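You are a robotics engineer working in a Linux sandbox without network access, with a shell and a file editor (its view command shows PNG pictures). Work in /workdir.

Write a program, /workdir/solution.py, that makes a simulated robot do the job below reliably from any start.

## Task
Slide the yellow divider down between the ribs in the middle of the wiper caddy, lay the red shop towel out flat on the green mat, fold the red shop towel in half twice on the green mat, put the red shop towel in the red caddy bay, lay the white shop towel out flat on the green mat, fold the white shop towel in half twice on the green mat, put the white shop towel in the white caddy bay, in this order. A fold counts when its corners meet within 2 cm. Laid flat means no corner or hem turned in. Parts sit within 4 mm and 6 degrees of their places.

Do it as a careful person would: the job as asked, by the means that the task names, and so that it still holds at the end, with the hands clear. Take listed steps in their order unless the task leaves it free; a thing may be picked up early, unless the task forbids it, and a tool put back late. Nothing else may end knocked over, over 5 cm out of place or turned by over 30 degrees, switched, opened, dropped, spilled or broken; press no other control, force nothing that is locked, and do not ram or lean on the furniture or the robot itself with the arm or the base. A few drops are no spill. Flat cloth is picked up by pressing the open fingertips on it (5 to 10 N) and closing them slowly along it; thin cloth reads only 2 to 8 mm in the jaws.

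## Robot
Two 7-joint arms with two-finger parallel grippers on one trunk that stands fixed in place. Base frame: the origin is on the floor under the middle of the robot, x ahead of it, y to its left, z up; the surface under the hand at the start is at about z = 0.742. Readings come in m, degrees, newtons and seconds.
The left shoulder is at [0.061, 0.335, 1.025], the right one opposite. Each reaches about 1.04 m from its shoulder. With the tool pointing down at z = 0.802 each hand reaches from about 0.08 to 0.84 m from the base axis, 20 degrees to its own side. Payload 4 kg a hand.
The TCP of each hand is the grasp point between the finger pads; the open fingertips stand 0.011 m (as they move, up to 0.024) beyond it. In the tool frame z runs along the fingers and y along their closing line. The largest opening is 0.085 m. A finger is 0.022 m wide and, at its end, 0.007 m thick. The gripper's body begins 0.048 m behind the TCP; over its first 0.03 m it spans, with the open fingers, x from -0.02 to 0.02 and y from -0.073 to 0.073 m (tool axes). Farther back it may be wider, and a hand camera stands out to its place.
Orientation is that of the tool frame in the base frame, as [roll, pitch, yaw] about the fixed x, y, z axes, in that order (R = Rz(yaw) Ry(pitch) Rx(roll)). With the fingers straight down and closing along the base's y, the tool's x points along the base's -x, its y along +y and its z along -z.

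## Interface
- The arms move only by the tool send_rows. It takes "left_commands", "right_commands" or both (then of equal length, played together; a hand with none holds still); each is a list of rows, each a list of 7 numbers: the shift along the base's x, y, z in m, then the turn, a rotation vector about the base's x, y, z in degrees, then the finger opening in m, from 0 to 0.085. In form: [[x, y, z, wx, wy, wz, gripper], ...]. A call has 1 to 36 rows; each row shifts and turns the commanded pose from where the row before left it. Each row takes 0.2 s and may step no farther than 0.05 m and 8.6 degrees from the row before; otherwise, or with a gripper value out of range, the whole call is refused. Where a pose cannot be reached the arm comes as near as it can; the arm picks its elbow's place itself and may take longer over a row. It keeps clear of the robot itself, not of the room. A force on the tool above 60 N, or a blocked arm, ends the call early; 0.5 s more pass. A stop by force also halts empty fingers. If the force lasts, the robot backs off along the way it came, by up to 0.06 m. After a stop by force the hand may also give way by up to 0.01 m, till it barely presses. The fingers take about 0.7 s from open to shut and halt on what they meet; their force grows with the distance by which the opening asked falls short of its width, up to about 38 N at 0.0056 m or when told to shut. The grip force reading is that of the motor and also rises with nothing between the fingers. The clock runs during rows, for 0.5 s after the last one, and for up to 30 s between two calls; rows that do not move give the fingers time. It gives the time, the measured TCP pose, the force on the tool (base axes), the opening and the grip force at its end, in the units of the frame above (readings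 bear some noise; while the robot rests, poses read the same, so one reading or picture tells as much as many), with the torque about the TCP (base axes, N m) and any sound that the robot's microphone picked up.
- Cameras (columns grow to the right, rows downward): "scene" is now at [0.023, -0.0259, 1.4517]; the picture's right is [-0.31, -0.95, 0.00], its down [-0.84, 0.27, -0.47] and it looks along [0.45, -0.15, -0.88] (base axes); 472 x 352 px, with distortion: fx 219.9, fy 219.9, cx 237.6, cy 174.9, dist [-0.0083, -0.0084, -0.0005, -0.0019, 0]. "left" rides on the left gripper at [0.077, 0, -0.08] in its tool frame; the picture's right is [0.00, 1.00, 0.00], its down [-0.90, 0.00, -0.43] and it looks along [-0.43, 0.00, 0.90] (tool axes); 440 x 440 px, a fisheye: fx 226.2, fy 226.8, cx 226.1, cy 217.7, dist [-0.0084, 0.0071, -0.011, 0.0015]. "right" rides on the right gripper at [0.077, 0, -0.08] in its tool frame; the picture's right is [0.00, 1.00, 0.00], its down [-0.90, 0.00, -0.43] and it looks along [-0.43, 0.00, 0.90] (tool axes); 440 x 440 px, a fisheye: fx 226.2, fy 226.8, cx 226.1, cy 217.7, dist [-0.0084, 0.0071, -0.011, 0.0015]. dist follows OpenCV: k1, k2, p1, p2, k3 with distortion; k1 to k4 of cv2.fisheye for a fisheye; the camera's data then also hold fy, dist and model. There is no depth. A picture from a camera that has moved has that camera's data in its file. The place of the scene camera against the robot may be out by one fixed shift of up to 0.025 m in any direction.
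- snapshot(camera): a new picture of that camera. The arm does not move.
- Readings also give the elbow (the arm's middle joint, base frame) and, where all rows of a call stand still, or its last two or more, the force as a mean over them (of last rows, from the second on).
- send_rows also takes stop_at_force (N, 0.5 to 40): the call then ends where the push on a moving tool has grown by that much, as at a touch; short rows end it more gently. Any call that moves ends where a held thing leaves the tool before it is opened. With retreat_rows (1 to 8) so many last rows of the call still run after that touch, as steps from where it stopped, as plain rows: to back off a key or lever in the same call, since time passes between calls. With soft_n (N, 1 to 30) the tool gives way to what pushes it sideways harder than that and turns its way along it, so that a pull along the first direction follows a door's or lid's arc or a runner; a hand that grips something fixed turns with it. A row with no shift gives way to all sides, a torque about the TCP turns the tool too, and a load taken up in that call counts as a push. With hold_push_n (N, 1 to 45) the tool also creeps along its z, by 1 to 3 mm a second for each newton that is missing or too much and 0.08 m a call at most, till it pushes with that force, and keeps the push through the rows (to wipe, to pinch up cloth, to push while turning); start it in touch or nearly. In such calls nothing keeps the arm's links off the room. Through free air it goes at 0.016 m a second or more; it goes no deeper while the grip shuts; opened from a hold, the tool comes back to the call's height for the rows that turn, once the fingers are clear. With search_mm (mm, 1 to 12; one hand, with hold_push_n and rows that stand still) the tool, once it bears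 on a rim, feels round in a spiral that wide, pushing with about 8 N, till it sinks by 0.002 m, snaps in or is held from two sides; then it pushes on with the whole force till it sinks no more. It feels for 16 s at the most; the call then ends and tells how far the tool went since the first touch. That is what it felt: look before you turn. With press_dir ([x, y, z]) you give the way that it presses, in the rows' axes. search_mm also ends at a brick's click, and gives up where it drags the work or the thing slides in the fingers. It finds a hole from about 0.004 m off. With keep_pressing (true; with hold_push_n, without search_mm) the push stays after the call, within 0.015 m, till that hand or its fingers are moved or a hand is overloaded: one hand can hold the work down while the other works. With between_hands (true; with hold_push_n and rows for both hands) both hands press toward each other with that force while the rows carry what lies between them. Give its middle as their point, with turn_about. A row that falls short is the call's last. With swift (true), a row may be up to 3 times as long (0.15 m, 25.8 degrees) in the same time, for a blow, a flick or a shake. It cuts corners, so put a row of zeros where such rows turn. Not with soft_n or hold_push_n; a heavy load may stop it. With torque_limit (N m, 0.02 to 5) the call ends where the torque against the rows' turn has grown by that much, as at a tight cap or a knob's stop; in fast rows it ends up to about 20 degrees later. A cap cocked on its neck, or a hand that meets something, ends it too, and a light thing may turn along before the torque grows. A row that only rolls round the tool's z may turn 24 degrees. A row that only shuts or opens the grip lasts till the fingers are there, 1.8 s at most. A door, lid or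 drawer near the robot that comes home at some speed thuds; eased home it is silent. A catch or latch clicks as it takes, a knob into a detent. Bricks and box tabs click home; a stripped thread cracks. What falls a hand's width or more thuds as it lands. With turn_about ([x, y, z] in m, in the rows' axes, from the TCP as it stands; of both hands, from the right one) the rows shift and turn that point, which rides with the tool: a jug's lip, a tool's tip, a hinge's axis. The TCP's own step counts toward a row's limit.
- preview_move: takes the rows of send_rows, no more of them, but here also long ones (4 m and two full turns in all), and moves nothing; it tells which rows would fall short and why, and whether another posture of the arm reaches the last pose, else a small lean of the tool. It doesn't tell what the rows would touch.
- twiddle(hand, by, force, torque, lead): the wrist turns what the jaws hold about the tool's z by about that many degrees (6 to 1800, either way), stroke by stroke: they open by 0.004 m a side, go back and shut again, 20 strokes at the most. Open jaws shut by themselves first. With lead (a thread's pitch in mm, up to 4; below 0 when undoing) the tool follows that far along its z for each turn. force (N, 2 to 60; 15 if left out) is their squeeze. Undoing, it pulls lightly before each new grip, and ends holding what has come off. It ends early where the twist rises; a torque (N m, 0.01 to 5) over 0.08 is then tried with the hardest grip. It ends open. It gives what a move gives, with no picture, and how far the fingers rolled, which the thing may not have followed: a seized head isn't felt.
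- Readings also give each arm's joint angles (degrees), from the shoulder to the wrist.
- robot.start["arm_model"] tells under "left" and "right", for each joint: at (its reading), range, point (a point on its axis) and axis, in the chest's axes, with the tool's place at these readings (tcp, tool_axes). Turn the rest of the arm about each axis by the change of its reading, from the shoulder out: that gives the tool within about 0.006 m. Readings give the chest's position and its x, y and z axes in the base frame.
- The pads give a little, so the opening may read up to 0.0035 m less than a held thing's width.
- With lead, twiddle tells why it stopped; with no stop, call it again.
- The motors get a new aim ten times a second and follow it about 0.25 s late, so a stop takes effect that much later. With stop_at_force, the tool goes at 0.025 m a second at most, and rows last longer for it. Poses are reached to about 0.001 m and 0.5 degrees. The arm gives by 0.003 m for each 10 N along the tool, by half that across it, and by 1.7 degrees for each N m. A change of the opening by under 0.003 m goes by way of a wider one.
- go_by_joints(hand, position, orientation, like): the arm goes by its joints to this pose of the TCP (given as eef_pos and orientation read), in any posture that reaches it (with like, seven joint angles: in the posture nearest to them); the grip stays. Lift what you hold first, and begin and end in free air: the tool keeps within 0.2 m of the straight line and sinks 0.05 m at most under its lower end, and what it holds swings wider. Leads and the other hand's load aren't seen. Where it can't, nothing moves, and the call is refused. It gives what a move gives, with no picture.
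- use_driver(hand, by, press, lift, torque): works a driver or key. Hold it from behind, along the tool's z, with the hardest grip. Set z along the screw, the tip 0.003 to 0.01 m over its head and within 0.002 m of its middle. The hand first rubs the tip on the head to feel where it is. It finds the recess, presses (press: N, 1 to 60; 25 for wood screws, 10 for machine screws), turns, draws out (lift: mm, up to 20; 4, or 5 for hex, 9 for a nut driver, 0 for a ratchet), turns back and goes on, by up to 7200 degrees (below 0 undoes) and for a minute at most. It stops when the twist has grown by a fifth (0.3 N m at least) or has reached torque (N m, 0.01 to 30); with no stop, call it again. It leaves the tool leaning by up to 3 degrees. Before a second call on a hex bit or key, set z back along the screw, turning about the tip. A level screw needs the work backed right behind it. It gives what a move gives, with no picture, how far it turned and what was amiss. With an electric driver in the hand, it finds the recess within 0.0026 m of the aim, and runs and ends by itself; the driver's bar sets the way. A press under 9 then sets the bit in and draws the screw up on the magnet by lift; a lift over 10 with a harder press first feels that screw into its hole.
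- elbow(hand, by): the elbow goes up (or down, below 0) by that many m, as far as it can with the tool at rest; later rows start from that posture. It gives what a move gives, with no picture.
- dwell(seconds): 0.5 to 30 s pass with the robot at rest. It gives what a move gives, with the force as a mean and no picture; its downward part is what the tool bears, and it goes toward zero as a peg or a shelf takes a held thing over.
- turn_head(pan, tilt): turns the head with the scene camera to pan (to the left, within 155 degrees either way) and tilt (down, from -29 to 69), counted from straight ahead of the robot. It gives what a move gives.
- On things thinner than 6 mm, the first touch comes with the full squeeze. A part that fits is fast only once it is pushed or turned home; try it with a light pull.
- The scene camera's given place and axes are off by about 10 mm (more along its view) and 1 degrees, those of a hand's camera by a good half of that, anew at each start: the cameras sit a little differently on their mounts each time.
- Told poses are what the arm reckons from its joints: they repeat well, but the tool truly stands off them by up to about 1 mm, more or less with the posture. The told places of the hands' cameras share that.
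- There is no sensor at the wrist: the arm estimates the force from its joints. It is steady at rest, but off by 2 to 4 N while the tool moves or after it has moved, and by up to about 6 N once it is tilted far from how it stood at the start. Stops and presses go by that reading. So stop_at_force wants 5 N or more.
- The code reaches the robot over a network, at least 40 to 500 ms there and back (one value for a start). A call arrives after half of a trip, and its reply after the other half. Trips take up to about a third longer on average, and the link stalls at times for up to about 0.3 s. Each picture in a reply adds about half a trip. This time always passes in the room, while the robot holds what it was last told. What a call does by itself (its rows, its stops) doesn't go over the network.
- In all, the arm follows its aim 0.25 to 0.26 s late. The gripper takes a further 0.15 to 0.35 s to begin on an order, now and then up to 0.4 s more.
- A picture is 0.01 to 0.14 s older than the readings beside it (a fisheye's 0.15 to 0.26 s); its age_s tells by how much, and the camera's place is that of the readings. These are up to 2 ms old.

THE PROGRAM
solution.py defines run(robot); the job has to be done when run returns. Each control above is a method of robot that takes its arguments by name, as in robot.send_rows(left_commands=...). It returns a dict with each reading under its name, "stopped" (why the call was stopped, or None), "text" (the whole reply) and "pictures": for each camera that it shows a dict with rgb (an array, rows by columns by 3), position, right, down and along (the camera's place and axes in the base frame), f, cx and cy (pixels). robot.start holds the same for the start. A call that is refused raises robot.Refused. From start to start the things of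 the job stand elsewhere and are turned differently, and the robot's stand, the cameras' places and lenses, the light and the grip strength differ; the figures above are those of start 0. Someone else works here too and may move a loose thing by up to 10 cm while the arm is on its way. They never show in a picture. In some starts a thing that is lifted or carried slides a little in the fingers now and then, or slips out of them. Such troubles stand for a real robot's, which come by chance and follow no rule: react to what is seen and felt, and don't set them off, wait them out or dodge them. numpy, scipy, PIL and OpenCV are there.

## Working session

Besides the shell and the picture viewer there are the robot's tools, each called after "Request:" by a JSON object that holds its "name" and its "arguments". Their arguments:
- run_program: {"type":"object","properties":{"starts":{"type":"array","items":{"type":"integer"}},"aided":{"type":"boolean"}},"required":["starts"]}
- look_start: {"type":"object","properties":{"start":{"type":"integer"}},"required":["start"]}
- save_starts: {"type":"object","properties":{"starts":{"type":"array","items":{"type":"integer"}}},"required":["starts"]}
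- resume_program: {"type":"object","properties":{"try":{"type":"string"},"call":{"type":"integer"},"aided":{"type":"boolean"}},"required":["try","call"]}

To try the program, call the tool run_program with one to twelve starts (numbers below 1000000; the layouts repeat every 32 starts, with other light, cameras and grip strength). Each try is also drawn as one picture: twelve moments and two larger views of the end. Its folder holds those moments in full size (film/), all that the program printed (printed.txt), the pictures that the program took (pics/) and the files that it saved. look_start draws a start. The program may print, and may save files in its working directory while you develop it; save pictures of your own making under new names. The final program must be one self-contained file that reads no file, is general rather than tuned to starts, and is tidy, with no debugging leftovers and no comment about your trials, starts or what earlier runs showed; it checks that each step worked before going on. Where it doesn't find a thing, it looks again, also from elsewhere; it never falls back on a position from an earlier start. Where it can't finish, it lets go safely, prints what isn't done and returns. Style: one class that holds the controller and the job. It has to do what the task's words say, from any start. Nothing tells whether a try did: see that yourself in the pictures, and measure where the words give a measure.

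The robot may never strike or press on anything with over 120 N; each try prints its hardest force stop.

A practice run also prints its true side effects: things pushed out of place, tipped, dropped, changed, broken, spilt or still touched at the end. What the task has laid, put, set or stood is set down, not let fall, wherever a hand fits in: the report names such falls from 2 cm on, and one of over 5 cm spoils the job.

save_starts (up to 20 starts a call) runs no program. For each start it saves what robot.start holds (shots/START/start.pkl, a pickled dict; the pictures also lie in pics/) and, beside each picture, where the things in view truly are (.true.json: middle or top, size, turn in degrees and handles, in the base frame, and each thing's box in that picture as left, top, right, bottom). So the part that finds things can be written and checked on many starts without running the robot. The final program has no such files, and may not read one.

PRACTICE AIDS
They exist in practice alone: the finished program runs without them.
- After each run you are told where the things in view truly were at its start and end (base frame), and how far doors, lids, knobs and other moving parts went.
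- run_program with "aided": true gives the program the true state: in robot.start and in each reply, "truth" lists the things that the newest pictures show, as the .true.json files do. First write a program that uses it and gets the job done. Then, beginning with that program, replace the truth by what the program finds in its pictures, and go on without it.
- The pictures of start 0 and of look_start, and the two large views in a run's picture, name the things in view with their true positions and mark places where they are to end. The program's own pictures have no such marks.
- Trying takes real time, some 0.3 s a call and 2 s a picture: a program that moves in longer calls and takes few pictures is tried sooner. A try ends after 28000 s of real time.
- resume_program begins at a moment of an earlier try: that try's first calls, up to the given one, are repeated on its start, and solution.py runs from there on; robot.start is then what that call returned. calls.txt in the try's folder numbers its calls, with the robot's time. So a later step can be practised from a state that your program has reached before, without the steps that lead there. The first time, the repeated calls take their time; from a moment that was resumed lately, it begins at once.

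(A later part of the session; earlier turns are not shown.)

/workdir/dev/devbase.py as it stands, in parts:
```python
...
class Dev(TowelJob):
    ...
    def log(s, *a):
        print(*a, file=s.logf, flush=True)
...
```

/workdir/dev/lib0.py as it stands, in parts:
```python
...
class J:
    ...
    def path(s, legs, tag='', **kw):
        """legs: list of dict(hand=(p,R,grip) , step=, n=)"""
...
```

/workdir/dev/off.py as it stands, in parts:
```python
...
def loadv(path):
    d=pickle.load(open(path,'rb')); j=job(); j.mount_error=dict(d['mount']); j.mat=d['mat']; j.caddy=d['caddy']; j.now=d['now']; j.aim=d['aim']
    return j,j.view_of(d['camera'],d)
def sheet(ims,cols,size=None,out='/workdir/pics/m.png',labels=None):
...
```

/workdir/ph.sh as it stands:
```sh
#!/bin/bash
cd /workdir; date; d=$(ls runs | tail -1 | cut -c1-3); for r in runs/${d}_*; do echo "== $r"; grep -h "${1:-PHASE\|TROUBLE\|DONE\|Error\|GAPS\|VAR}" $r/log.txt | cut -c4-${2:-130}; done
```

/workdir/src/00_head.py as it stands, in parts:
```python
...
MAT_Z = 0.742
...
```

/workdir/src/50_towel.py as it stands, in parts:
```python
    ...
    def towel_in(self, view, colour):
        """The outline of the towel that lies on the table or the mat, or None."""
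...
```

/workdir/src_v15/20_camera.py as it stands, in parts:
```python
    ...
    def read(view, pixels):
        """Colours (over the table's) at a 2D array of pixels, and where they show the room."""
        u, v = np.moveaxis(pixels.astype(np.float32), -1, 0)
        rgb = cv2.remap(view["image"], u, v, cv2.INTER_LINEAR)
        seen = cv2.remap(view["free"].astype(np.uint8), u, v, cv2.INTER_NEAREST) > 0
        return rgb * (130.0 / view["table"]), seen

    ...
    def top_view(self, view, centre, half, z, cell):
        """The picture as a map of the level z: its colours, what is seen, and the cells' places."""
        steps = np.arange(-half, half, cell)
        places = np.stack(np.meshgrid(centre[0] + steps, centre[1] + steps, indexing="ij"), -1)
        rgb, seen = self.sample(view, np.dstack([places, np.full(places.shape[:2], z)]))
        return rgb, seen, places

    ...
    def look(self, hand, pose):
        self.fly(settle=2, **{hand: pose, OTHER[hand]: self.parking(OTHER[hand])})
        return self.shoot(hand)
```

View /workdir/pics/m.png

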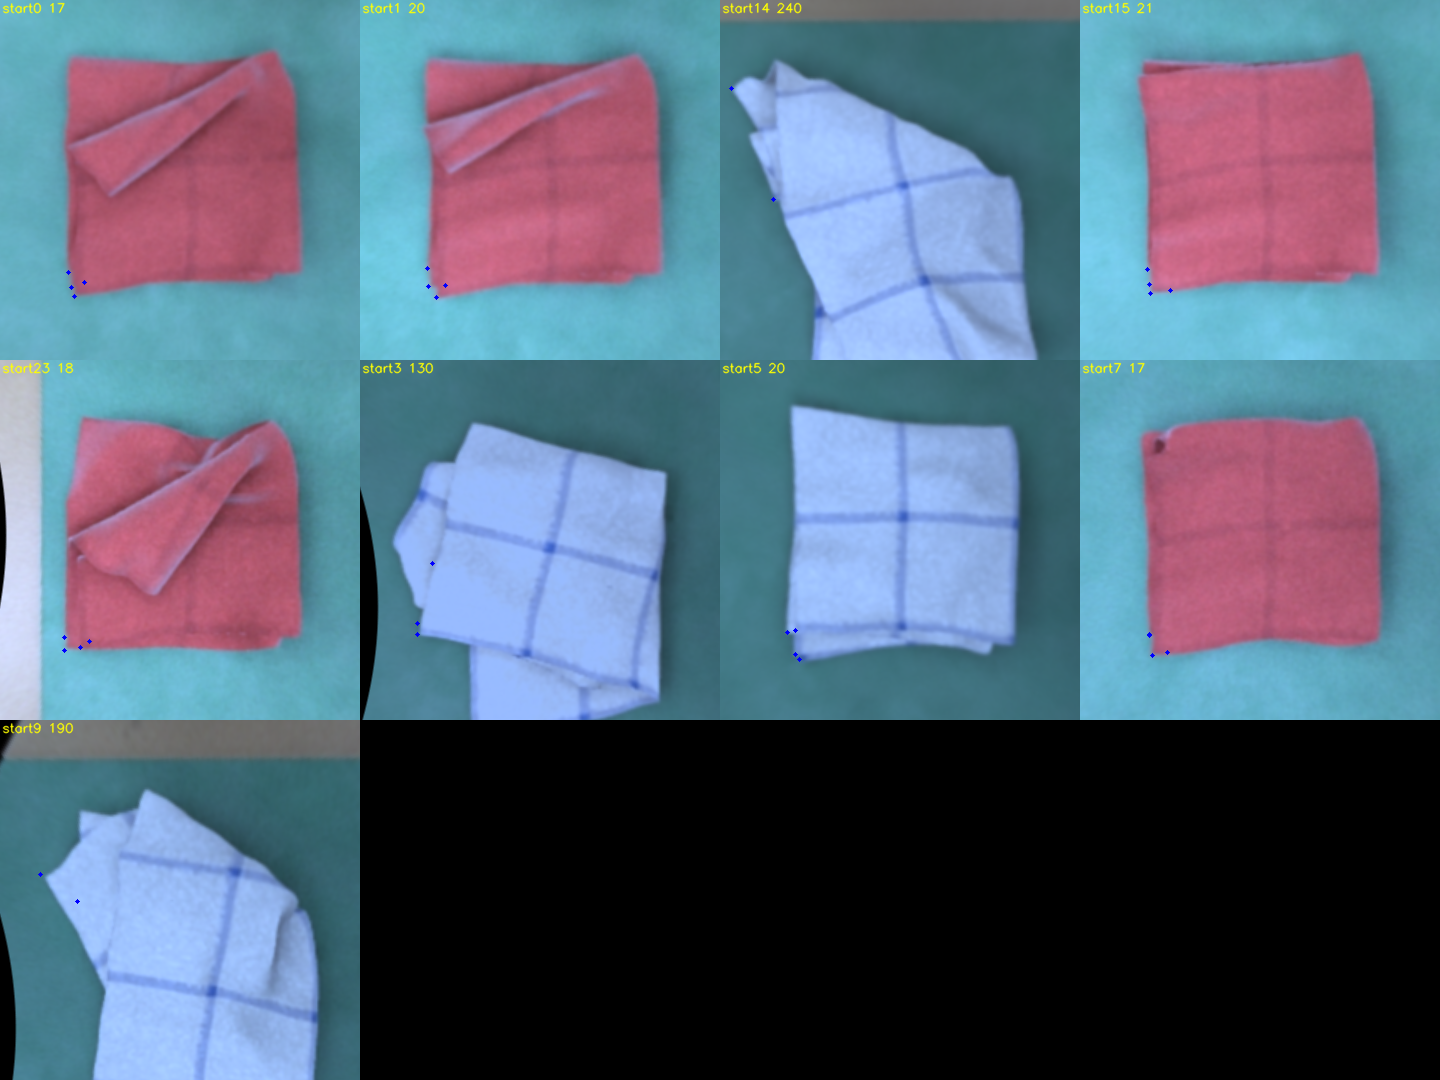

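```bash
cd /workdir && ./ph.sh 'PHASE\|TROUBLE\|Error' 150 | sed 's/PHASE //' | grep -v '^flat' | head -90; ls runs/091_start0 | head -80; cat dev/raw.py
```

```text
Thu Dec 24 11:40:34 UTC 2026
== runs/091_start0
F1 max 13 x [ -5  -4  11  -2] y [-152 -147 150 150] z [  6   4   1   1] at [443 -110] top 0.753 0.51 gap 85.1 85.1
pinched max 271 x [ -4  -2   7  -0] y [-135 -135 133 136] z [  4   3   1   2] at [441 -111] top 0.768 0.44 gap 2.1 1.8
hanging max 26 x [  5   7  -1 -10] y [-10  -8   8  10] z [ 30  24  27  35] at [454  78] top 0.92 0.1 gap 2.1 1.8
F2 max 17 x [  1   8  -2  -8] y [ -7   4   2   0] z [  1   1   1   2] at [452 -10] top 0.772 0.28 gap 85.1 85.1
taken max 16 x [  1   8  -2  -7] y [ -6   4   2  -1] z [  1   1   1   2] at [453 -10] top 0.788 0.24 gap 85.1 2.4
lifted max 66 x [ 19   1   8 -28] y [-16  -8   4  20] z [ 26  28  28  55] at [469 -58] top 0.927 0.09 gap 85.1 2.4
hung max 68 x [ 19   0   9 -28] y [-16 -14   8  22] z [ 25  28  27  54] at [565 -324] top 0.927 0.1 gap 85.1 2.4
in max 46 x [ 11   6  13 -29] y [  0   5   7 -12] z [  3   3   5   3] at [562 -408] top 0.801 0.25 gap 85.1 2.4
stowed max 45 x [ 10   6  12 -28] y [ -0   5   7 -11] z [  3   3   6   3] at [562 -407] top 0.785 0.28 gap 85.1 85.1
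== runs/091_start1
F1 max 5 x [ -2   1   3  -2] y [-150 -150 150 152] z [  1   1   1   2] at [440 -62] top 0.755 0.52 gap 85.1 85.1
pinched max 271 x [  0   4   0  -4] y [-134 -135 133 136] z [  1   1   1   2] at [439 -61] top 0.781 0.42 gap 2.0 1.7
hanging max 43 x [  3   9  -0 -11] y [-17 -14  10  22] z [ 33  26  29  38] at [456  79] top 0.921 0.11 gap 2.0 1.7
F2 max 20 x [ -0  10  -2  -8] y [ -7   5   4  -1] z [  1   1   1   2] at [454 -11] top 0.782 0.28 gap 85.1 84.8
taken max 20 x [  0  10  -2  -8] y [ -6   6   4  -3] z [  1   1   1   2] at [454  -9] top 0.776 0.25 gap 85.1 2.3
lifted max 34 x [  0  11   0 -11] y [-13  -5   4  15] z [ 30  30  29  45] at [459 -80] top 0.923 0.09 gap 85.1 2.3
hung max 37 x [  2  10   0 -12] y [-15  -3   1  16] z [ 29  29  28  44] at [556 -292] top 0.922 0.09 gap 85.1 2.3
in max 22 x [  0   8   2 -10] y [  2   3   5  -9] z [  3   3   3   3] at [544 -360] top 0.775 0.25 gap 85.1 2.3
stowed max 22 x [  0   8   2 -10] y [  2   3   5  -9] z [  3   3   3   3] at [544 -360] top 0.774 0.26 gap 85.1 84.8
== runs/091_start14
TROUBLE in drag a pinch caught nothing
F1 max 17 x [ -4  -2   6   0] y [-157 -140 153 145] z [  1   1   2   2] at [442 -21] top 0.757 0.53 gap 85.3 85.3
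pinched max 266 x [ -7  -2   5   3] y [-133 -123 133 123] z [  1   1   1   2] at [441 -22] top 0.768 0.44 gap 1.5 1.5
hanging max 168 x [-73  62  79 -68] y [ 18 -60  26  16] z [ 28   1   1  75] at [516  86] top 0.926 0.16 gap 1.5 1.5
F2 max 240 x [-96  56 130 -92] y [ -7  14  42 -50] z [  3   1   3   2] at [536  17] top 0.776 0.36 gap 85.3 85.3
== runs/091_start15
F1 max 6 x [ -4  -3   6   0] y [-151 -148 149 151] z [  3   1   1   2] at [442 -111] top 0.754 0.52 gap 84.8 85.3
pinched max 272 x [ -4  -1   4   1] y [-134 -135 131 137] z [  2   1   1   1] at [441 -110] top 0.766 0.44 gap 2.4 1.5
hanging max 32 x [  3   8  -3  -9] y [-12 -12  10  14] z [ 33  26  30  36] at [453  76] top 0.92 0.11 gap 2.4 1.5
F2 max 21 x [ -4  10   0  -6] y [-10   4   4   2] z [  1   1   1   1] at [453 -12] top 0.771 0.26 gap 84.8 85.3
taken max 21 x [ -4  10   0  -6] y [-10   5   3   2] z [  1   1   1   1] at [452 -15] top 0.789 0.23 gap 84.8 2.4
lifted max 38 x [ -8  -2  14  -3] y [-24   8   8   8] z [ 33  29  29  36] at [469 -78] top 0.928 0.09 gap 84.8 2.4
hung max 38 x [ -9  -2  15  -3] y [-22   6   7  10] z [ 33  29  28  35] at [610 -333] top 0.928 0.08 gap 84.8 2.4
in max 30 x [-10  -2  17  -5] y [ -6  -3   6   2] z [  3   4   4   4] at [605 -410] top 0.794 0.23 gap 84.8 2.4
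stowed max 29 x [-10  -2  17  -5] y [ -5  -2   6   2] z [  3   4   4   4] at [606 -409] top 0.774 0.27 gap 84.8 85.3
== runs/091_start18
TROUBLE in hang_and_lay a pinch caught nothing
TROUBLE in hang_and_lay a pinch caught nothing
 if s.robot.t > LIMIT and name in ('hang_and_lay', 'drag', 'shake_out', 'insert_divider'): raise TimeoutError
eoutError
== runs/091_start2
TROUBLE in hang_and_lay a pinch caught nothing
TROUBLE in hang_and_lay a pinch caught nothing
 if s.robot.t > LIMIT and name in ('hang_and_lay', 'drag', 'shake_out', 'insert_divider'): raise TimeoutError
eoutError
== runs/091_start21
F1 max 10 x [ -0   0   2  -2] y [-149 -148 150 148] z [  4  14   2   1] at [600 -59] top 0.756 0.52 gap 85.2 85.2
TROUBLE in fold_again a pose was out of reach
 raise RuntimeError(self.now["stopped"] or "a pose was out of reach")
timeError: a pose was out of reach
== runs/091_start23
F1 max 12 x [-12  -9   9  11] y [-142 -152 145 148] z [  6   1   1   3] at [451 -155] top 0.758 0.52 gap 85.3 85.3
pinched max 269 x [ -8  -8   6  10] y [-128 -136 130 132] z [  5   1   1   2] at [448 -156] top 0.772 0.46 gap 2.4 2.0
hanging max 47 x [  1   4  -4  -2] y [-24 -14  16  23] z [ 45  28  29  41] at [455  70] top 0.923 0.12 gap 2.4 1.5
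F2 max 18 x [  2   5  -4  -2] y [-10   7   7  -4] z [  1   1   1   4] at [456 -15] top 0.777 0.28 gap 85.3 85.3
taken max 16 x [  2   4  -4  -2] y [ -8   8   7  -6] z [  1   1   1   4] at [456 -10] top 0.78 0.25 gap 85.3 2.0
lifted max 48 x [ 14  -4 -14   3] y [-23  -5   7  21] z [ 38  36  44  53] at [443 -87] top 0.922 0.11 gap 85.3 2.0
hung max 38 x [ 10   2 -12   2] y [-12 -10   2  22] z [ 37  36  43  52] at [538 -404] top 0.922 0.11 gap 85.3 2.0
in max 21 x [  4  -4 -10  10] y [  0   6   0  -6] z [  3   3   3   6] at [522 -472] top 0.782 0.26 gap 85.3 2.0
stowed max 21 x [  4  -5 -10  10] y [  0   4   0  -6] z [  3   3   3   6] at [521 -472] top 0.781 0.27 gap 85.3 85.3
== runs/091_start3
F1 max 34 x [-16  16   1  -0] y [-145 -155 142 157] z [  1   1   1   1] at [440 -46] top 0.756 0.53 gap 85.3 85.3
pinched max 287 x [-38  19  12   8] y [-120 -150 134 136] z [  1   1   1   1] at [453 -42] top 0.765 0.47 gap 1.6 2.4
hanging max 115 x [-62  39  15   9] y [  7 -32   7  19] z [ 40   1  20  24] at [494  81] top 0.918 0.11 gap 1.6 2.4
F2 max 130 x [-74  54  14   7] y [-24   1  11  11] z [  1   1   2   3] at [499  -9] top 0.765 0.34 gap 85.3 85.3
== runs/091_start5
TROUBLE in drag a pinch caught nothing
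TROUBLE in drag a pinch caught nothing
F1 max 4 x [ -3  -1   1   2] y [-150 -146 150 146] z [  1   1   1   2] at [441 -46] top 0.756 0.52 gap 85.3 85.3
pinched max 264 x [ -1  -1   1   2] y [-132 -128 132 129] z [  1   1   1   2] at [441 -45] top 0.762 0.43 gap 2.0 2.0
hanging max 32 x [-10  -6   8   8] y [-13 -12  12  13] z [ 29  29  26  35] at [460  78] top 0.917 0.09 gap 2.0 2.0
F2 max 20 x [-10  -7   8   9] y [ -4  -0   4  -0] z [  6   6   5   6] at [457 -10] top 0.761 0.28 gap 85.3 84.7
taken max 19 x [-10  -6   6   8] y [  0   4   2  -6] z [  5   5   5   5] at [450 -12] top 0.773 0.23 gap 85.3 2.4
lifted max 59 x [ -3   7  -5   1] y [-26 -14  16  24] z [ 35  33  57  67] at [444 -64] top 0.932 0.09 gap 85.3 2.4
hung max 52 x [ -2   8  -6   1] y [-21 -15  14  21] z [ 35  33  56  65] at [384 -231] top 0.931 0.08 gap 85.3 2.4
in max 21 x [ -3   2  -2   4] y [  8  10  -6 -12] z [  8   8   6   6] at [378 -324] top 0.778 0.24 gap 85.3 2.4
stowed max 21 x [ -3   2  -2   4] y [  8  10  -6 -12] z [  8   8   5   6] at [378 -322] top 0.765 0.27 gap 85.3 85.3
== runs/091_start7
F1 max 12 x [ -4   8   0  -4] y [-147 -151 145 154] z [  1   1   1   1] at [446 -66] top 0.757 0.51 gap 85.1 85.1
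pinched max 269 x [ -4   8   0  -4] y [-128 -135 130 134] z [  1   1   1   2] at [442 -66] top 0.775 0.42 gap 2.3 1.9
hanging max 17 x [ -4   4   6  -6] y [ -4  -5   1   7] z [ 33  26  28  32] at [460  79] top 0.921 0.09 gap 2.3 1.9
F2 max 17 x [ -5   6   7  -7] y [ -8   4   4   2] z [  1   1   2   3] at [458 -12] top 0.77 0.27 gap 85.1 85.1
taken max 19 x [ -5   7   8 -10] y [ -7   5   4  -1] z [  1   1   2   2] at [458  -6] top 0.786 0.24 gap 85.1 1.9
lifted max 47 x [-14  12  19 -18] y [-15  -2  14   3] z [ 28   1  12  28] at [473 -63] top 0.917 0.08 gap 85.1 1.9
hung max 51 x [-15  15  21 -21] y [-20   7  12   1] z [ 26   1   9  26] at [665 -267] top 0.916 0.08 gap 85.1 1.9
in max 54 x [-10  18  18 -26] y [-14  15  11 -12] z [  3  22  13   3] at [654 -342] top 0.791 0.28 gap 85.1 1.9
stowed max 54 x [-10  18  18 -26] y [-14  15  11 -12] z [  3  21  13   3] at [654 -342] top 0.787 0.29 gap 85.1 84.7
== runs/091_start9
calls.txt
film
film.png
log.txt
pics
printed.txt
solution.py
v0004_left_look.pkl
v0006_left_look.pkl
v0008_left_look.pkl
v0010_left_look.pkl
v0012_right_look.pkl
v0014_right_look.pkl
v0016_right_look.pkl
v0018_right_look.pkl
v0020_right_look.pkl
v0022_left_look.pkl
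v0024_left_still_there.pkl
v0032_right_look.pkl
v0034_left_still_there.pkl
v0046_right_look.pkl
v0048_left_still_there.pkl
v0059_right_look.pkl
v0065_right_look.pkl
v0067_left_still_there.pkl
v0080_right_look.pkl
v0082_left_still_there.pkl
v0086_left_note.pkl
v0089_right_note.pkl
v0096_right_look.pkl
v0098_right_still_there.pkl
v0103_right_note.pkl
v0105_right_note.pkl
v0107_right_note.pkl
v0109_right_note.pkl
v0113_right_look_stowed.pkl
# raw.py COLS SIZE files... : the raw pictures side by side
import pickle,sys,numpy as np,cv2
from PIL import Image
cols,size=int(sys.argv[1]),int(sys.argv[2]); ims=[]
for f in sys.argv[3:]:
    v=pickle.load(open(f,'rb')); im=cv2.resize(np.ascontiguousarray(v['rgb']),(size,size),interpolation=cv2.INTER_AREA if size<440 else cv2.INTER_CUBIC)
    cv2.putText(im,f.split('start')[-1][:24],(5,15),0,0.5,(255,255,0),1); ims.append(im)
while len(ims)%cols: ims.append(ims[0]*0)
Image.fromarray(np.vstack([np.hstack(ims[i:i+cols]) for i in range(0,len(ims),cols)])).save('/workdir/pics/m.png')
```

```bash
cd /workdir && for s in 0 1 15 7; do ls runs/091_start$s/v*note*.pkl | tr '\n' ' '; done > /tmp/l; python3 dev/raw.py 6 280 $(cat /tmp/l)
```

```text
(no output)
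```

View /workdir/pics/m.png

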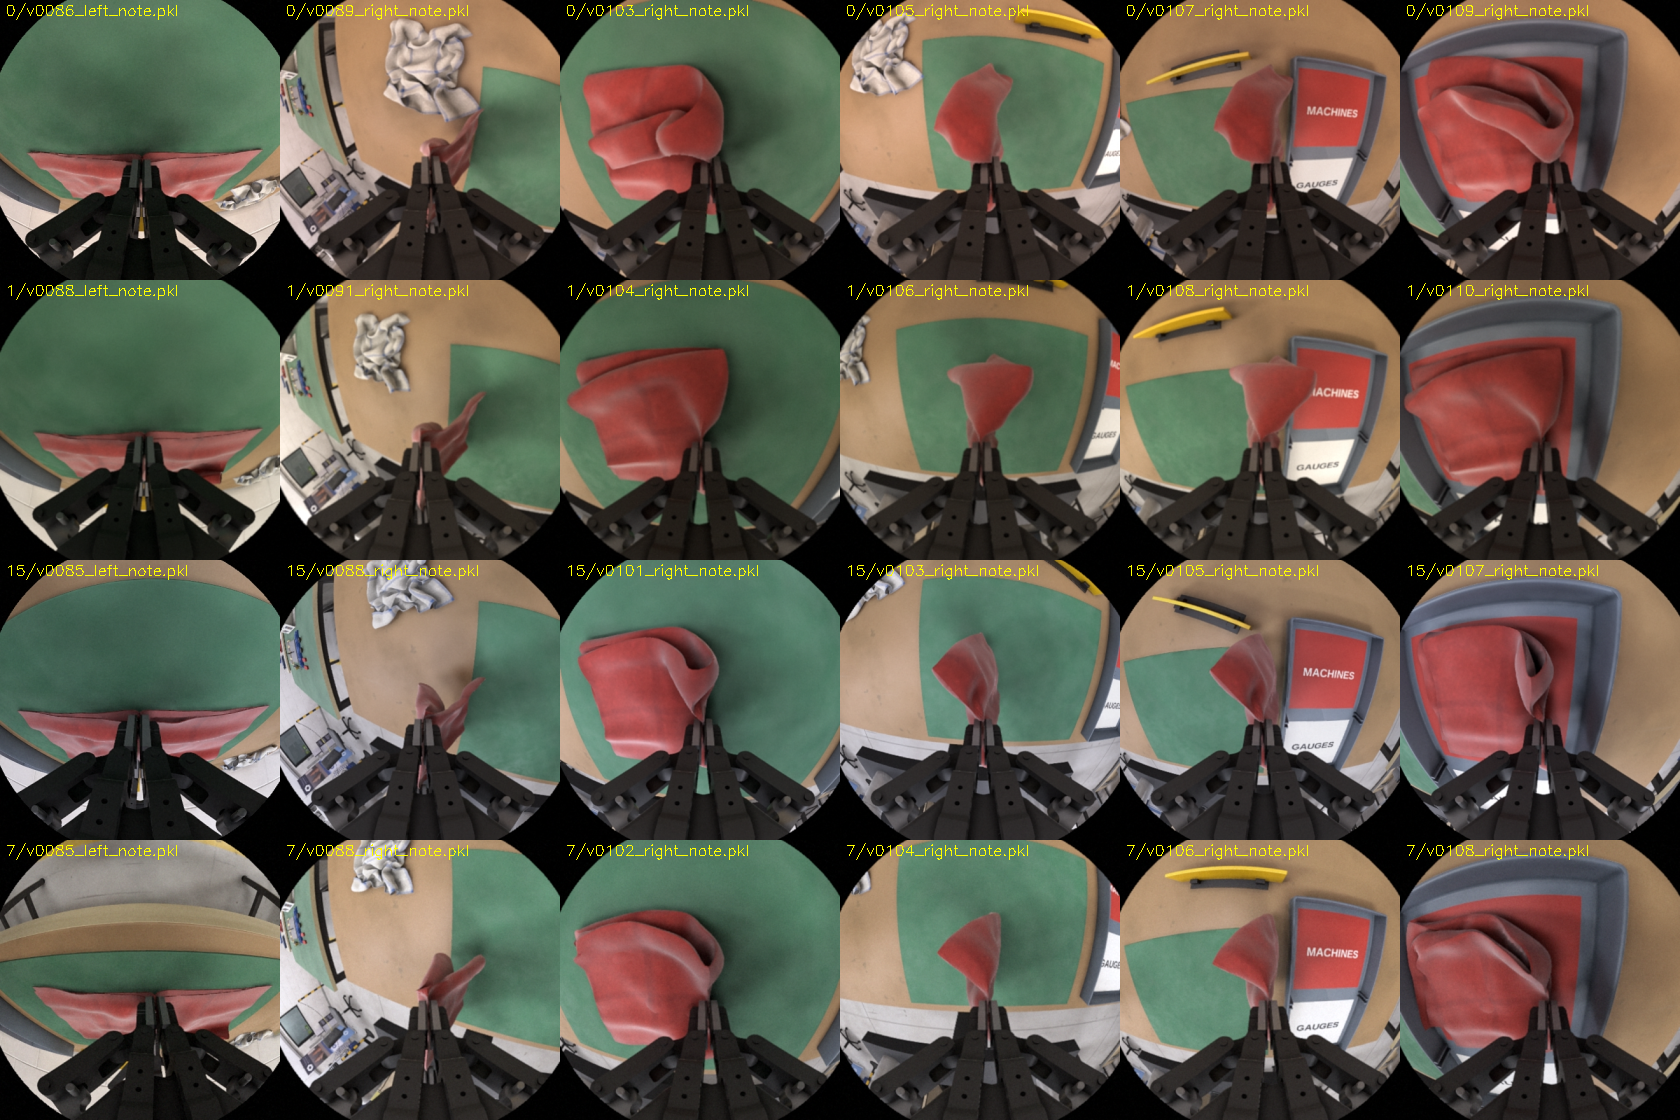

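```bash
cd /workdir && cat dev/stripe2.py; python3 dev/stripe2.py 091; grep -h 'PHASE flat\|on_stripe\|PHASE F1\|PHASE pinched' runs/091_start{14,9,3,5,0,7}/log.txt | cut -c1-170
```

```text
import sys; sys.path.insert(0,'/workdir/dev')
from off import *
import re
from scipy.ndimage import gaussian_filter1d as gf
def stripe(j,v,at,inward,along,a,b):
    off,deep=np.meshgrid(np.arange(-0.024,0.0241,0.0005),np.arange(a,b,0.001))
    pl=at+off[...,None]*along+deep[...,None]*inward
    rgb,_=j.sample(v,np.dstack([pl,np.full(off.shape,MAT_Z+0.003)]))
    g=np.log(rgb[...,0]).mean(axis=0); r=gf(g,8)-gf(g,2); r[:16]=r[-16:]=-1
    return 1000*off[0,np.argmax(r)], r.max()
ims=[];lab=[]
for d in sorted(sum((glob.glob('runs/%s_*'%b) for b in sys.argv[1:]),[])):
    for l in open(d+'/log.txt'):
        m=re.match(r'\[(\d+)\] shoot (\w+) look',l)
        if m: n=m
        if 'PHASE flat' in l: c=l.split()[2]
        if 'PHASE F1' in l and int(l.split()[3])<19 and (c=='white' or d[5:8]>='090'):
            j,v=loadv(glob.glob(d+'/v%04d_*look.pkl'%int(n.group(1)))[0]); o=j.towel_in(v,c)
            j.hem_side=-1 if d[5:8]>='089' else 1
            (near,far),across=j.middle_line(o); u=(far-near)/np.linalg.norm(far-near); w=np.array([-u[1],u[0]])
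            a=np.array(v['truth'][c+' shop towel']['own_corners'])
            print(d[5:].ljust(12),c,'near top %.1f q%.3f'%stripe(j,v,near,u,w,0.02,0.05),'sliver %.1f q%.3f'%stripe(j,v,near,u,w,0.004,0.011),'far %.1f q%.3f'%stripe(j,v,far,-u,w,0.012,0.045),'corner mean vs near %.1f'%(1000*(a[:,:2].mean(axis=0)-(near if j.hem_side<0 else far))@w))
            half=0.05; cell=0.1/300
            rgb,seen,pl=j.top_view(v,near if j.hem_side<0 else far,half,MAT_Z+0.002,cell)
            ims.append(np.clip(rgb[::-1,::-1][40:200]*(1.5 if c=='red' else 0.85),0,255)); lab.append(d[5:])
sheet(ims,5,labels=lab)
091_start0   red near top -6.5 q0.023 sliver -2.0 q0.010 far -3.5 q0.023 corner mean vs near 0.2
091_start1   red near top -5.0 q0.020 sliver -3.5 q0.015 far -2.5 q0.023 corner mean vs near -0.7
091_start14  white near top 0.5 q0.077 sliver -3.0 q0.156 far -0.5 q0.091 corner mean vs near 0.9
091_start15  red near top -7.0 q0.026 sliver -3.5 q0.019 far -3.0 q0.025 corner mean vs near -2.0
091_start21  red near top -2.0 q0.026 sliver -1.5 q0.030 far -4.5 q0.020 corner mean vs near 0.2
091_start23  red near top -1.5 q0.025 sliver -7.0 q0.018 far -3.5 q0.026 corner mean vs near 0.0
091_start5   white near top 2.0 q0.083 sliver 0.0 q0.075 far -1.0 q0.089 corner mean vs near 0.4
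091_start7   red near top -4.0 q0.026 sliver -1.0 q0.011 far -2.0 q0.022 corner mean vs near -2.0
091_start9   white near top 2.5 q0.088 sliver -1.5 q0.096 far -1.0 q0.105 corner mean vs near 1.2
   PHASE flat white t 154.1 sides [296. 293. 292. 301.] diag [425. 410.] z [1. 4. 1. 1.] top 0.749 open 0.98
   PHASE flat white t 154.1 sides [296. 293. 292. 301.] diag [425. 410.] z [1. 4. 1. 1.] top 0.749 open 0.98
   >> on_stripe([0.5213 0.1571], [ 0.0398 -0.9992]) = [0.5247 0.1572]
   >> on_stripe([ 0.525  -0.1375], [-0.0398  0.9992]) = [ 0.528  -0.1374]
   PHASE F1 max 17 x [ -4  -2   6   0] y [-157 -140 153 145] z [  1   1   2   2] at [442 -21] top 0.757 0.53 gap 85.3 85.3
   PHASE pinched max 266 x [ -7  -2   5   3] y [-133 -123 133 123] z [  1   1   1   2] at [441 -22] top 0.768 0.44 gap 1.5 1.5
   PHASE flat white t 166.2 sides [293. 298. 295. 294.] diag [427. 407.] z [1. 3. 1. 1.] top 0.75 open 0.98
   PHASE flat white t 181.2 sides [297. 301. 299. 300.] diag [426. 421.] z [1. 3. 1. 1.] top 0.748 open 1.0
   >> on_stripe([0.5242 0.1114], [ 0.0046 -1.    ]) = [0.5287 0.1115]
   >> on_stripe([ 0.523  -0.1863], [-0.0046  1.    ]) = [ 0.5275 -0.1862]
   PHASE F1 max 11 x [ -2   2   2  -3] y [-154 -144 151 148] z [  1   1   1   1] at [441 -49] top 0.755 0.52 gap 84.8 85.2
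   PHASE pinched max 266 x [ -4  -3   4   3] y [-134 -126 132 130] z [  1   1   1   1] at [451 -48] top 0.767 0.42 gap 1.9 1.9
   PHASE flat white t 206.5 sides [298. 296. 295. 302.] diag [430. 412.] z [1. 3. 1. 1.] top 0.749 open 0.99
   PHASE flat white t 220.9 sides [299. 300. 298. 303.] diag [427. 422.] z [1. 3. 1. 1.] top 0.749 open 1.0
   >> on_stripe([0.5666 0.109 ], [ 0.0328 -0.9995]) = [0.5701 0.1091]
   >> on_stripe([ 0.5744 -0.1896], [-0.0328  0.9995]) = [ 0.5784 -0.1895]
   PHASE F1 max 34 x [-16  16   1  -0] y [-145 -155 142 157] z [  1   1   1   1] at [440 -46] top 0.756 0.53 gap 85.3 85.3
   PHASE pinched max 287 x [-38  19  12   8] y [-120 -150 134 136] z [  1   1   1   1] at [453 -42] top 0.765 0.47 gap 1.6 2.4
   PHASE flat white t 182.7 sides [291. 298. 296. 293.] diag [421. 412.] z [1. 1. 1. 1.] top 0.751 open 0.98
   PHASE flat white t 182.7 sides [291. 298. 296. 293.] diag [421. 412.] z [1. 1. 1. 1.] top 0.751 open 0.98
   >> on_stripe([0.5243 0.1125], [ 0.0094 -1.    ]) = [0.5263 0.1125]
   >> on_stripe([ 0.5197 -0.1798], [-0.0094  1.    ]) = [ 0.5262 -0.1797]
   PHASE F1 max 4 x [ -3  -1   1   2] y [-150 -146 150 146] z [  1   1   1   2] at [441 -46] top 0.756 0.52 gap 85.3 85.3
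   PHASE pinched max 264 x [ -1  -1   1   2] y [-132 -128 132 129] z [  1   1   1   2] at [441 -45] top 0.762 0.43 gap 2.0 2.0
   PHASE flat red t 151.0 sides [301. 296. 292. 298.] diag [428. 411.] z [1. 1. 1. 2.] top 0.75 open 1.0
   PHASE flat red t 165.5 sides [296. 292. 297. 296.] diag [412. 423.] z [1. 1. 1. 1.] top 0.749 open 0.96
   >> on_stripe([0.4947 0.0427], [ 0.0716 -0.9974]) = [0.5032 0.0433]
   >> on_stripe([ 0.5081 -0.2485], [-0.0716  0.9974]) = [ 0.5096 -0.2484]
   PHASE F1 max 13 x [ -5  -4  11  -2] y [-152 -147 150 150] z [  6   4   1   1] at [443 -110] top 0.753 0.51 gap 85.1 85.1
   PHASE pinched max 271 x [ -4  -2   7  -0] y [-135 -135 133 136] z [  4   3   1   2] at [441 -111] top 0.768 0.44 gap 2.1 1.8
   PHASE flat red t 173.1 sides [302. 292. 288. 296.] diag [423. 411.] z [1. 1. 1. 4.] top 0.749 open 0.97
   PHASE flat red t 190.0 sides [296. 288. 294. 297.] diag [410. 421.] z [1. 1. 1. 4.] top 0.749 open 0.97
   >> on_stripe([0.5664 0.0778], [ 0.0664 -0.9978]) = [0.5744 0.0783]
   >> on_stripe([ 0.5763 -0.2128], [-0.0664  0.9978]) = [ 0.5803 -0.2125]
   PHASE F1 max 12 x [ -4   8   0  -4] y [-147 -151 145 154] z [  1   1   1   1] at [446 -66] top 0.757 0.51 gap 85.1 85.1
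   PHASE pinched max 269 x [ -4   8   0  -4] y [-128 -135 130 134] z [  1   1   1   2] at [442 -66] top 0.775 0.42 gap 2.3 1.9
```

View /workdir/pics/m.png

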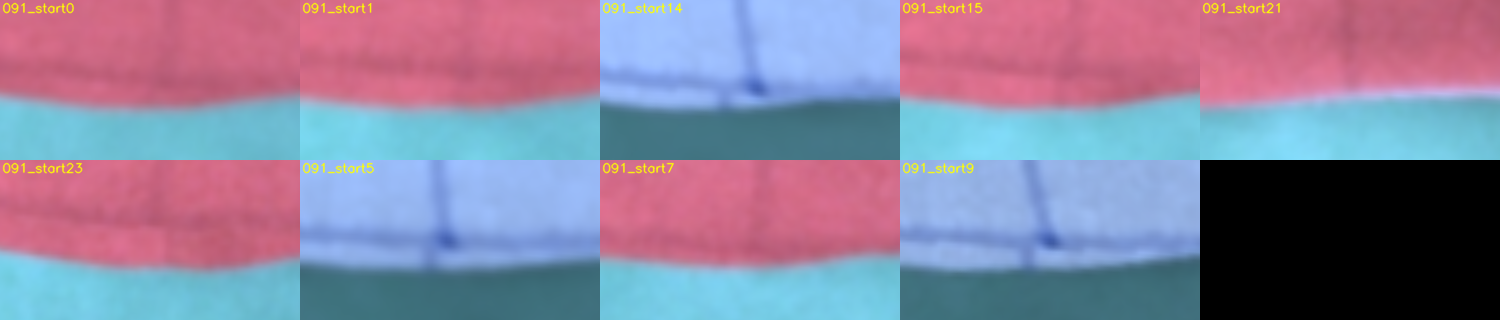

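```bash
cd /workdir && for s in 18 2 5; do echo == $s; grep -B7 -m2 'caught nothing' runs/091_start$s/log.txt | cut -c1-260; done; grep 'DO \|uneven\|TROUBLE' runs/091_start{21,18,2}/log.txt | cut -c10-80; cat dev/sv.py
```

```text
== 18
   unevenness = 7.177387357422425
   DO hang_and_lay t 75.3
[34] t=80.3 fly<set_on | l19 [0.6226, -0.044, 0.8261] F=[1.5, -1.9, 0.1] gap=45.2 g=0.1 j7=54 | r19 [0.6095, -0.2956, 0.8255] F=[-1.5, 1.4, 1.1] gap=45.2 g=0.1 j7=73
[35] shoot left still_there
[36] t=82.5 set_on<pinch | l6 [0.6233, -0.0435, 0.7666] F=[1.4, -1.1, -0.3] gap=45.2 g=0.1 j7=54 | r6 [0.6092, -0.2956, 0.7656] F=[0.9, 0.3, -0.1] gap=45.2 g=0.0 j7=72
[37] t=86.4 squeeze<squeeze | l13 [0.623, -0.0452, 0.7676] F=[-1.4, -0.3, 7.2] gap=0.0 g=28.2 j7=54 | r13 [0.6104, -0.2955, 0.7674] F=[-2.3, 2.1, 7.2] gap=11.2 g=35.1 j7=72
[38] t=87.5 let_go<take_hold | l2 [0.623, -0.0438, 0.7682] F=[0.9, -0.9, 0.7] gap=0.0 g=28.0 j7=54 | r2 [0.6087, -0.2954, 0.7685] F=[0.7, 1.9, -1.7] gap=10.8 g=34.9 j7=72
   TROUBLE in hang_and_lay a pinch caught nothing
--
   unevenness = 7.12707335561361
   DO hang_and_lay t 94.4
[42] t=99.4 fly<set_on | l19 [0.6326, -0.0483, 0.8258] F=[1.1, -0.1, 0.3] gap=44.8 g=0.0 j7=56 | r19 [0.6143, -0.2984, 0.8259] F=[-0.3, 1.3, 0.0] gap=44.8 g=0.0 j7=72
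[43] shoot left still_there
[44] t=101.6 set_on<pinch | l6 [0.6333, -0.0484, 0.7666] F=[0.6, -0.2, 0.3] gap=44.8 g=0.0 j7=55 | r6 [0.614, -0.2991, 0.7657] F=[0.9, -2.1, 0.5] gap=44.8 g=0.0 j7=70
[45] t=110.1 squeeze<squeeze | l12 [0.6329, -0.05, 0.7676] F=[-2.8, -0.8, 8.1] gap=0.0 g=26.7 j7=56 | r12 [0.6158, -0.2987, 0.7673] F=[-1.6, 0.5, 8.3] gap=4.3 g=3.5 j7=71
[46] t=111.7 let_go<take_hold | l2 [0.6327, -0.0486, 0.7682] F=[1.2, -0.8, 0.7] gap=0.0 g=27.2 j7=55 | r2 [0.6135, -0.2984, 0.7698] F=[0.0, 0.3, -1.6] gap=2.3 g=35.0 j7=70
   TROUBLE in hang_and_lay a pinch caught nothing
== 2
   DO hang_and_lay t 156.5
[70] t=160.2 fly<set_on | l14 [0.4321, 0.1398, 0.8267] F=[-0.3, 0.6, -2.0] gap=45.2 g=0.1 j7=35 | r14 [0.5027, -0.0873, 0.8255] F=[-1.3, 0.5, -1.3] gap=45.2 g=0.1 j7=54
[71] shoot left still_there
[72] t=162.1 set_on<pinch | l6 [0.4319, 0.1397, 0.7663] F=[0.3, 0.3, -1.6] gap=45.2 g=0.0 j7=32 | r6 [0.5026, -0.0867, 0.7653] F=[-0.2, -1.1, -1.9] gap=45.2 g=0.0 j7=51
[73] t=164.0 squeeze<squeeze | l13 [0.4331, 0.1399, 0.7655] F=[0.6, -0.7, -1.3] gap=38.0 g=0.1 j7=32 | r13 [0.5036, -0.086, 0.7659] F=[-0.4, -0.7, -0.7] gap=38.9 g=0.1 j7=51 !! stopped in row 5 (left hand): the held thing left the tool; the commanded pose is n
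[74] t=167.8 squeeze<squeeze | l8 [0.4335, 0.1387, 0.7665] F=[-1.7, 0.4, 6.7] gap=0.0 g=33.9 j7=32 | r8 [0.5044, -0.0848, 0.7677] F=[-1.5, -0.9, 8.0] gap=1.6 g=41.5 j7=51
[75] t=168.8 let_go<take_hold | l2 [0.4334, 0.14, 0.7685] F=[-0.7, 0.0, -1.6] gap=0.0 g=33.7 j7=32 | r2 [0.504, -0.0862, 0.7686] F=[-1.1, 0.4, -3.5] gap=1.6 g=41.6 j7=52
   TROUBLE in hang_and_lay a pinch caught nothing
--
   unevenness = 4.344340319183662
   DO hang_and_lay t 174.4
[79] t=178.2 fly<set_on | l14 [0.4323, 0.1395, 0.8275] F=[-0.1, -0.4, -1.9] gap=44.8 g=0.1 j7=33 | r14 [0.5141, -0.0907, 0.8254] F=[-0.9, 1.0, -1.8] gap=44.8 g=0.1 j7=57
[80] shoot left still_there
[81] t=180.1 set_on<pinch | l6 [0.4324, 0.1397, 0.7672] F=[-0.5, -0.1, -1.3] gap=44.8 g=0.0 j7=30 | r6 [0.5138, -0.0902, 0.7658] F=[-0.9, 0.3, -1.8] gap=45.2 g=0.3 j7=54
[82] t=186.4 squeeze<squeeze | l13 [0.432, 0.1385, 0.7665] F=[-2.8, -0.9, 9.3] gap=0.0 g=33.7 j7=30 | r13 [0.5144, -0.0897, 0.7676] F=[0.1, -0.5, 7.7] gap=2.0 g=41.9 j7=55
[83] t=187.4 let_go<take_hold | l2 [0.4329, 0.1399, 0.7704] F=[-0.2, 1.7, -0.6] gap=0.0 g=34.3 j7=30 | r2 [0.5137, -0.0907, 0.769] F=[-1.9, 0.4, -3.1] gap=2.0 g=42.0 j7=55
   TROUBLE in hang_and_lay a pinch caught nothing
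== 5
   DO drag t 39.0
[23] t=42.0 fly<set_on | l11 [0.6717, 0.2719, 0.8249] F=[0.5, -0.6, -0.4] gap=45.2 g=0.1 j7=36 | r11 [0.4505, -0.5509, 1.0125] F=[0.8, -2.2, 1.0] gap=85.3 g=0.0 j7=119
[24] shoot left still_there
[25] t=43.9 set_on<pinch | l6 [0.672, 0.2723, 0.7654] F=[0.1, 0.5, 0.1] gap=45.2 g=0.1 j7=36
[26] t=52.9 squeeze<squeeze | l13 [0.6756, 0.2734, 0.7662] F=[-0.5, 1.4, 7.9] gap=2.0 g=4.7 j7=36
[27] t=53.8 let_go<take_hold | l2 [0.6724, 0.2721, 0.7667] F=[0.9, 0.2, 0.1] gap=1.7 g=3.6 j7=36
[28] t=55.6 take_hold<squeeze | l2 [0.6724, 0.272, 0.7666] F=[-0.6, 0.1, 0.3] gap=0.7 g=27.8 j7=36
   TROUBLE in drag a pinch caught nothing
--
   DO drag t 60.5
[32] t=63.6 fly<set_on | l11 [0.6576, 0.2656, 0.8253] F=[-0.4, 0.2, -0.6] gap=45.2 g=0.0 j7=35 | r11 [0.4505, -0.5509, 1.0125] F=[-1.5, -2.3, 1.9] gap=85.3 g=0.3 j7=119
[33] shoot left still_there
[34] t=65.5 set_on<pinch | l6 [0.6565, 0.2663, 0.7646] F=[0.5, -0.6, -0.7] gap=45.2 g=0.1 j7=35
[35] t=74.5 squeeze<squeeze | l13 [0.6603, 0.266, 0.7658] F=[1.0, 0.5, 7.7] gap=1.7 g=4.0 j7=35
[36] t=75.4 let_go<take_hold | l2 [0.6568, 0.2659, 0.7664] F=[-0.1, 0.3, 0.0] gap=0.0 g=0.2 j7=35
[37] t=76.8 take_hold<squeeze | l2 [0.6567, 0.2659, 0.7666] F=[-0.6, 0.2, -1.1] gap=0.0 g=22.4 j7=35
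   TROUBLE in drag a pinch caught nothing
start21/log.txt:   DO locate_caddy t 39.1
start21/log.txt:   DO spread t 46.3
start21/log.txt:   unevenness = 27.741876988973978
start21/log.txt:   DO drag t 46.3
start21/log.txt:   unevenness = 9.003600259889462
start21/log.txt:   DO hang_and_lay t 70.7
start21/log.txt:   unevenness = 15.1502698979057
start21/log.txt:   DO hang_and_lay t 121.8
start21/log.txt:   unevenness = 1.8796447136870602
start21/log.txt:   DO hang_and_lay t 164.4
start21/log.txt:   unevenness = 0.7705711077436117
start21/log.txt:   DO fold_once t 207.6
start21/log.txt:   DO set_skew t 207.6
start21/log.txt:   DO pull_apart t 207.6
start21/log.txt:   unevenness = 0.8099127647198141
start21/log.txt:   DO fold_again t 259.6
start21/log.txt:   TROUBLE in fold_again a pose was out of reach
start18/log.txt:   DO locate_caddy t 37.7
start18/log.txt:   DO spread t 44.8
start18/log.txt:   unevenness = 25.83529781310108
start18/log.txt:   DO drag t 44.8
start18/log.txt:   unevenness = 7.177387357422425
start18/log.txt:   DO hang_and_lay t 75.3
start18/log.txt:   TROUBLE in hang_and_lay a pinch caught nothing
start18/log.txt:   unevenness = 7.12707335561361
start18/log.txt:   DO hang_and_lay t 94.4
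start18/log.txt:   TROUBLE in hang_and_lay a pinch caught nothing
start18/log.txt:   unevenness = 7.1337616490710465
start18/log.txt:   DO hang_and_lay t 118.5
start18/log.txt:   unevenness = 13.603342149975798
start18/log.txt:   DO hang_and_lay t 161.6
start18/log.txt:   unevenness = 1.119692145960153
start18/log.txt:   DO hang_and_lay t 198.2
start18/log.txt:   unevenness = 1.37820182763575
start18/log.txt:   DO hang_and_lay t 238.5
start2/log.txt:   DO locate_caddy t 33.4
start2/log.txt:   DO spread t 39.9
start2/log.txt:   unevenness = 26.91368009739257
start2/log.txt:   DO drag t 39.9
start2/log.txt:   unevenness = 9.116055106448284
start2/log.txt:   DO hang_and_lay t 69.9
start2/log.txt:   unevenness = 5.00431274619717
start2/log.txt:   DO hang_and_lay t 116.0
start2/log.txt:   unevenness = 4.309626729577904
start2/log.txt:   DO hang_and_lay t 156.5
start2/log.txt:   TROUBLE in hang_and_lay a pinch caught nothing
start2/log.txt:   unevenness = 4.344340319183662
start2/log.txt:   DO hang_and_lay t 174.4
start2/log.txt:   TROUBLE in hang_and_lay a pinch caught nothing
start2/log.txt:   unevenness = 4.691869985942136
start2/log.txt:   DO hang_and_lay t 193.3
start2/log.txt:   unevenness = 3.21757652294157
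start2/log.txt:   DO hang_and_lay t 237.8
import sys; sys.path.insert(0,'/workdir/dev')
from off import *
# sv.py cols half files... : top views about the towel's middle with true corners
cols, half = int(sys.argv[1]), float(sys.argv[2]); ims=[]; lab=[]
for f in sys.argv[3:]:
    j,v=loadv(f); c='white' if 'white' in f else 'red'
    a=np.array(v['truth'][c+' shop towel']['own_corners']); o=j.towel_in(v,c); m=(o.min(axis=0)+o.max(axis=0))/2 if o is not None else a.mean(axis=0)
    size=1400//cols; cell=2*half/size
    rgb,seen,pl=j.top_view(v,m,half,MAT_Z+0.002,cell)
    im=np.ascontiguousarray(np.clip(rgb[::-1,::-1]*(1.5 if c=='red' else 0.85),0,255).astype(np.uint8)); size=im.shape[0]
    def px(p): return (int(round(size-1-(p[1]-m[1]+half)/cell)),int(round(size-1-(p[0]-m[0]+half)/cell)))
    for p in a: cv2.circle(im,px(p),2,(0,0,255),-1)
    ims.append(im); lab.append(f.split('/')[1])
sheet(ims,cols,labels=lab)
```

```bash
cd /workdir && cat > dev/seq.py <<'E'
# seq.py run:colour ... : the towel as seen before each spreading step
import sys; sys.path.insert(0,'/workdir/dev')
from off import *
import re
ims=[];lab=[]
for a in sys.argv[1:]:
    r,c=a.split(':'); d='runs/'+r; k=0; L=open(d+'/log.txt').read().split('\n')
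    for i,l in enumerate(L):
        m=re.match(r'\[(\d+)\] shoot (\w+) look',l)
        if m: n=m
        if 'unevenness' in l and k<7 and c in ' '.join(L[i-3:i]+[c]):
            j,v=loadv(glob.glob(d+'/v%04d_*look.pkl'%int(n.group(1)))[0]); o=j.towel_in(v,c)
            if o is None or float(l.split()[-1])>20: continue
            m=(o.min(axis=0)+o.max(axis=0))/2; half=0.21; cell=2*half/240
            rgb,seen,pl=j.top_view(v,m,half,MAT_Z+0.002,cell)
            im=np.ascontiguousarray(np.clip(rgb[::-1,::-1]*(1.5 if c=='red' else 0.85),0,255).astype(np.uint8))[:240,:240].copy()
            px=lambda p:(int(round(239-(p[1]-m[1]+half)/cell)),int(round(239-(p[0]-m[0]+half)/cell)))
            for p in v['truth'][c+' shop towel']['own_corners']: cv2.circle(im,px(p),2,(0,0,255),-1)
            for l2 in L[i:i+7]:
                if 'set_on<pinch' in l2 and 'fly' not in l2:
                    for q in re.findall(r'\| [lr]\d+ (\[.*?\])',l2): cv2.circle(im,px(eval(q)),5,(255,255,0),1)
                    break
            ims.append(im); lab.append(r[9:]+' '+l.split()[-1][:4]); k+=1
    while len(ims)%7: ims.append(ims[0]*0); lab.append('')
sheet(ims,7,labels=lab)
E
python3 dev/seq.py 091_start21:red 091_start18:red 091_start2:white 091_start3:white 091_start5:white
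```

```text
(no output)
```

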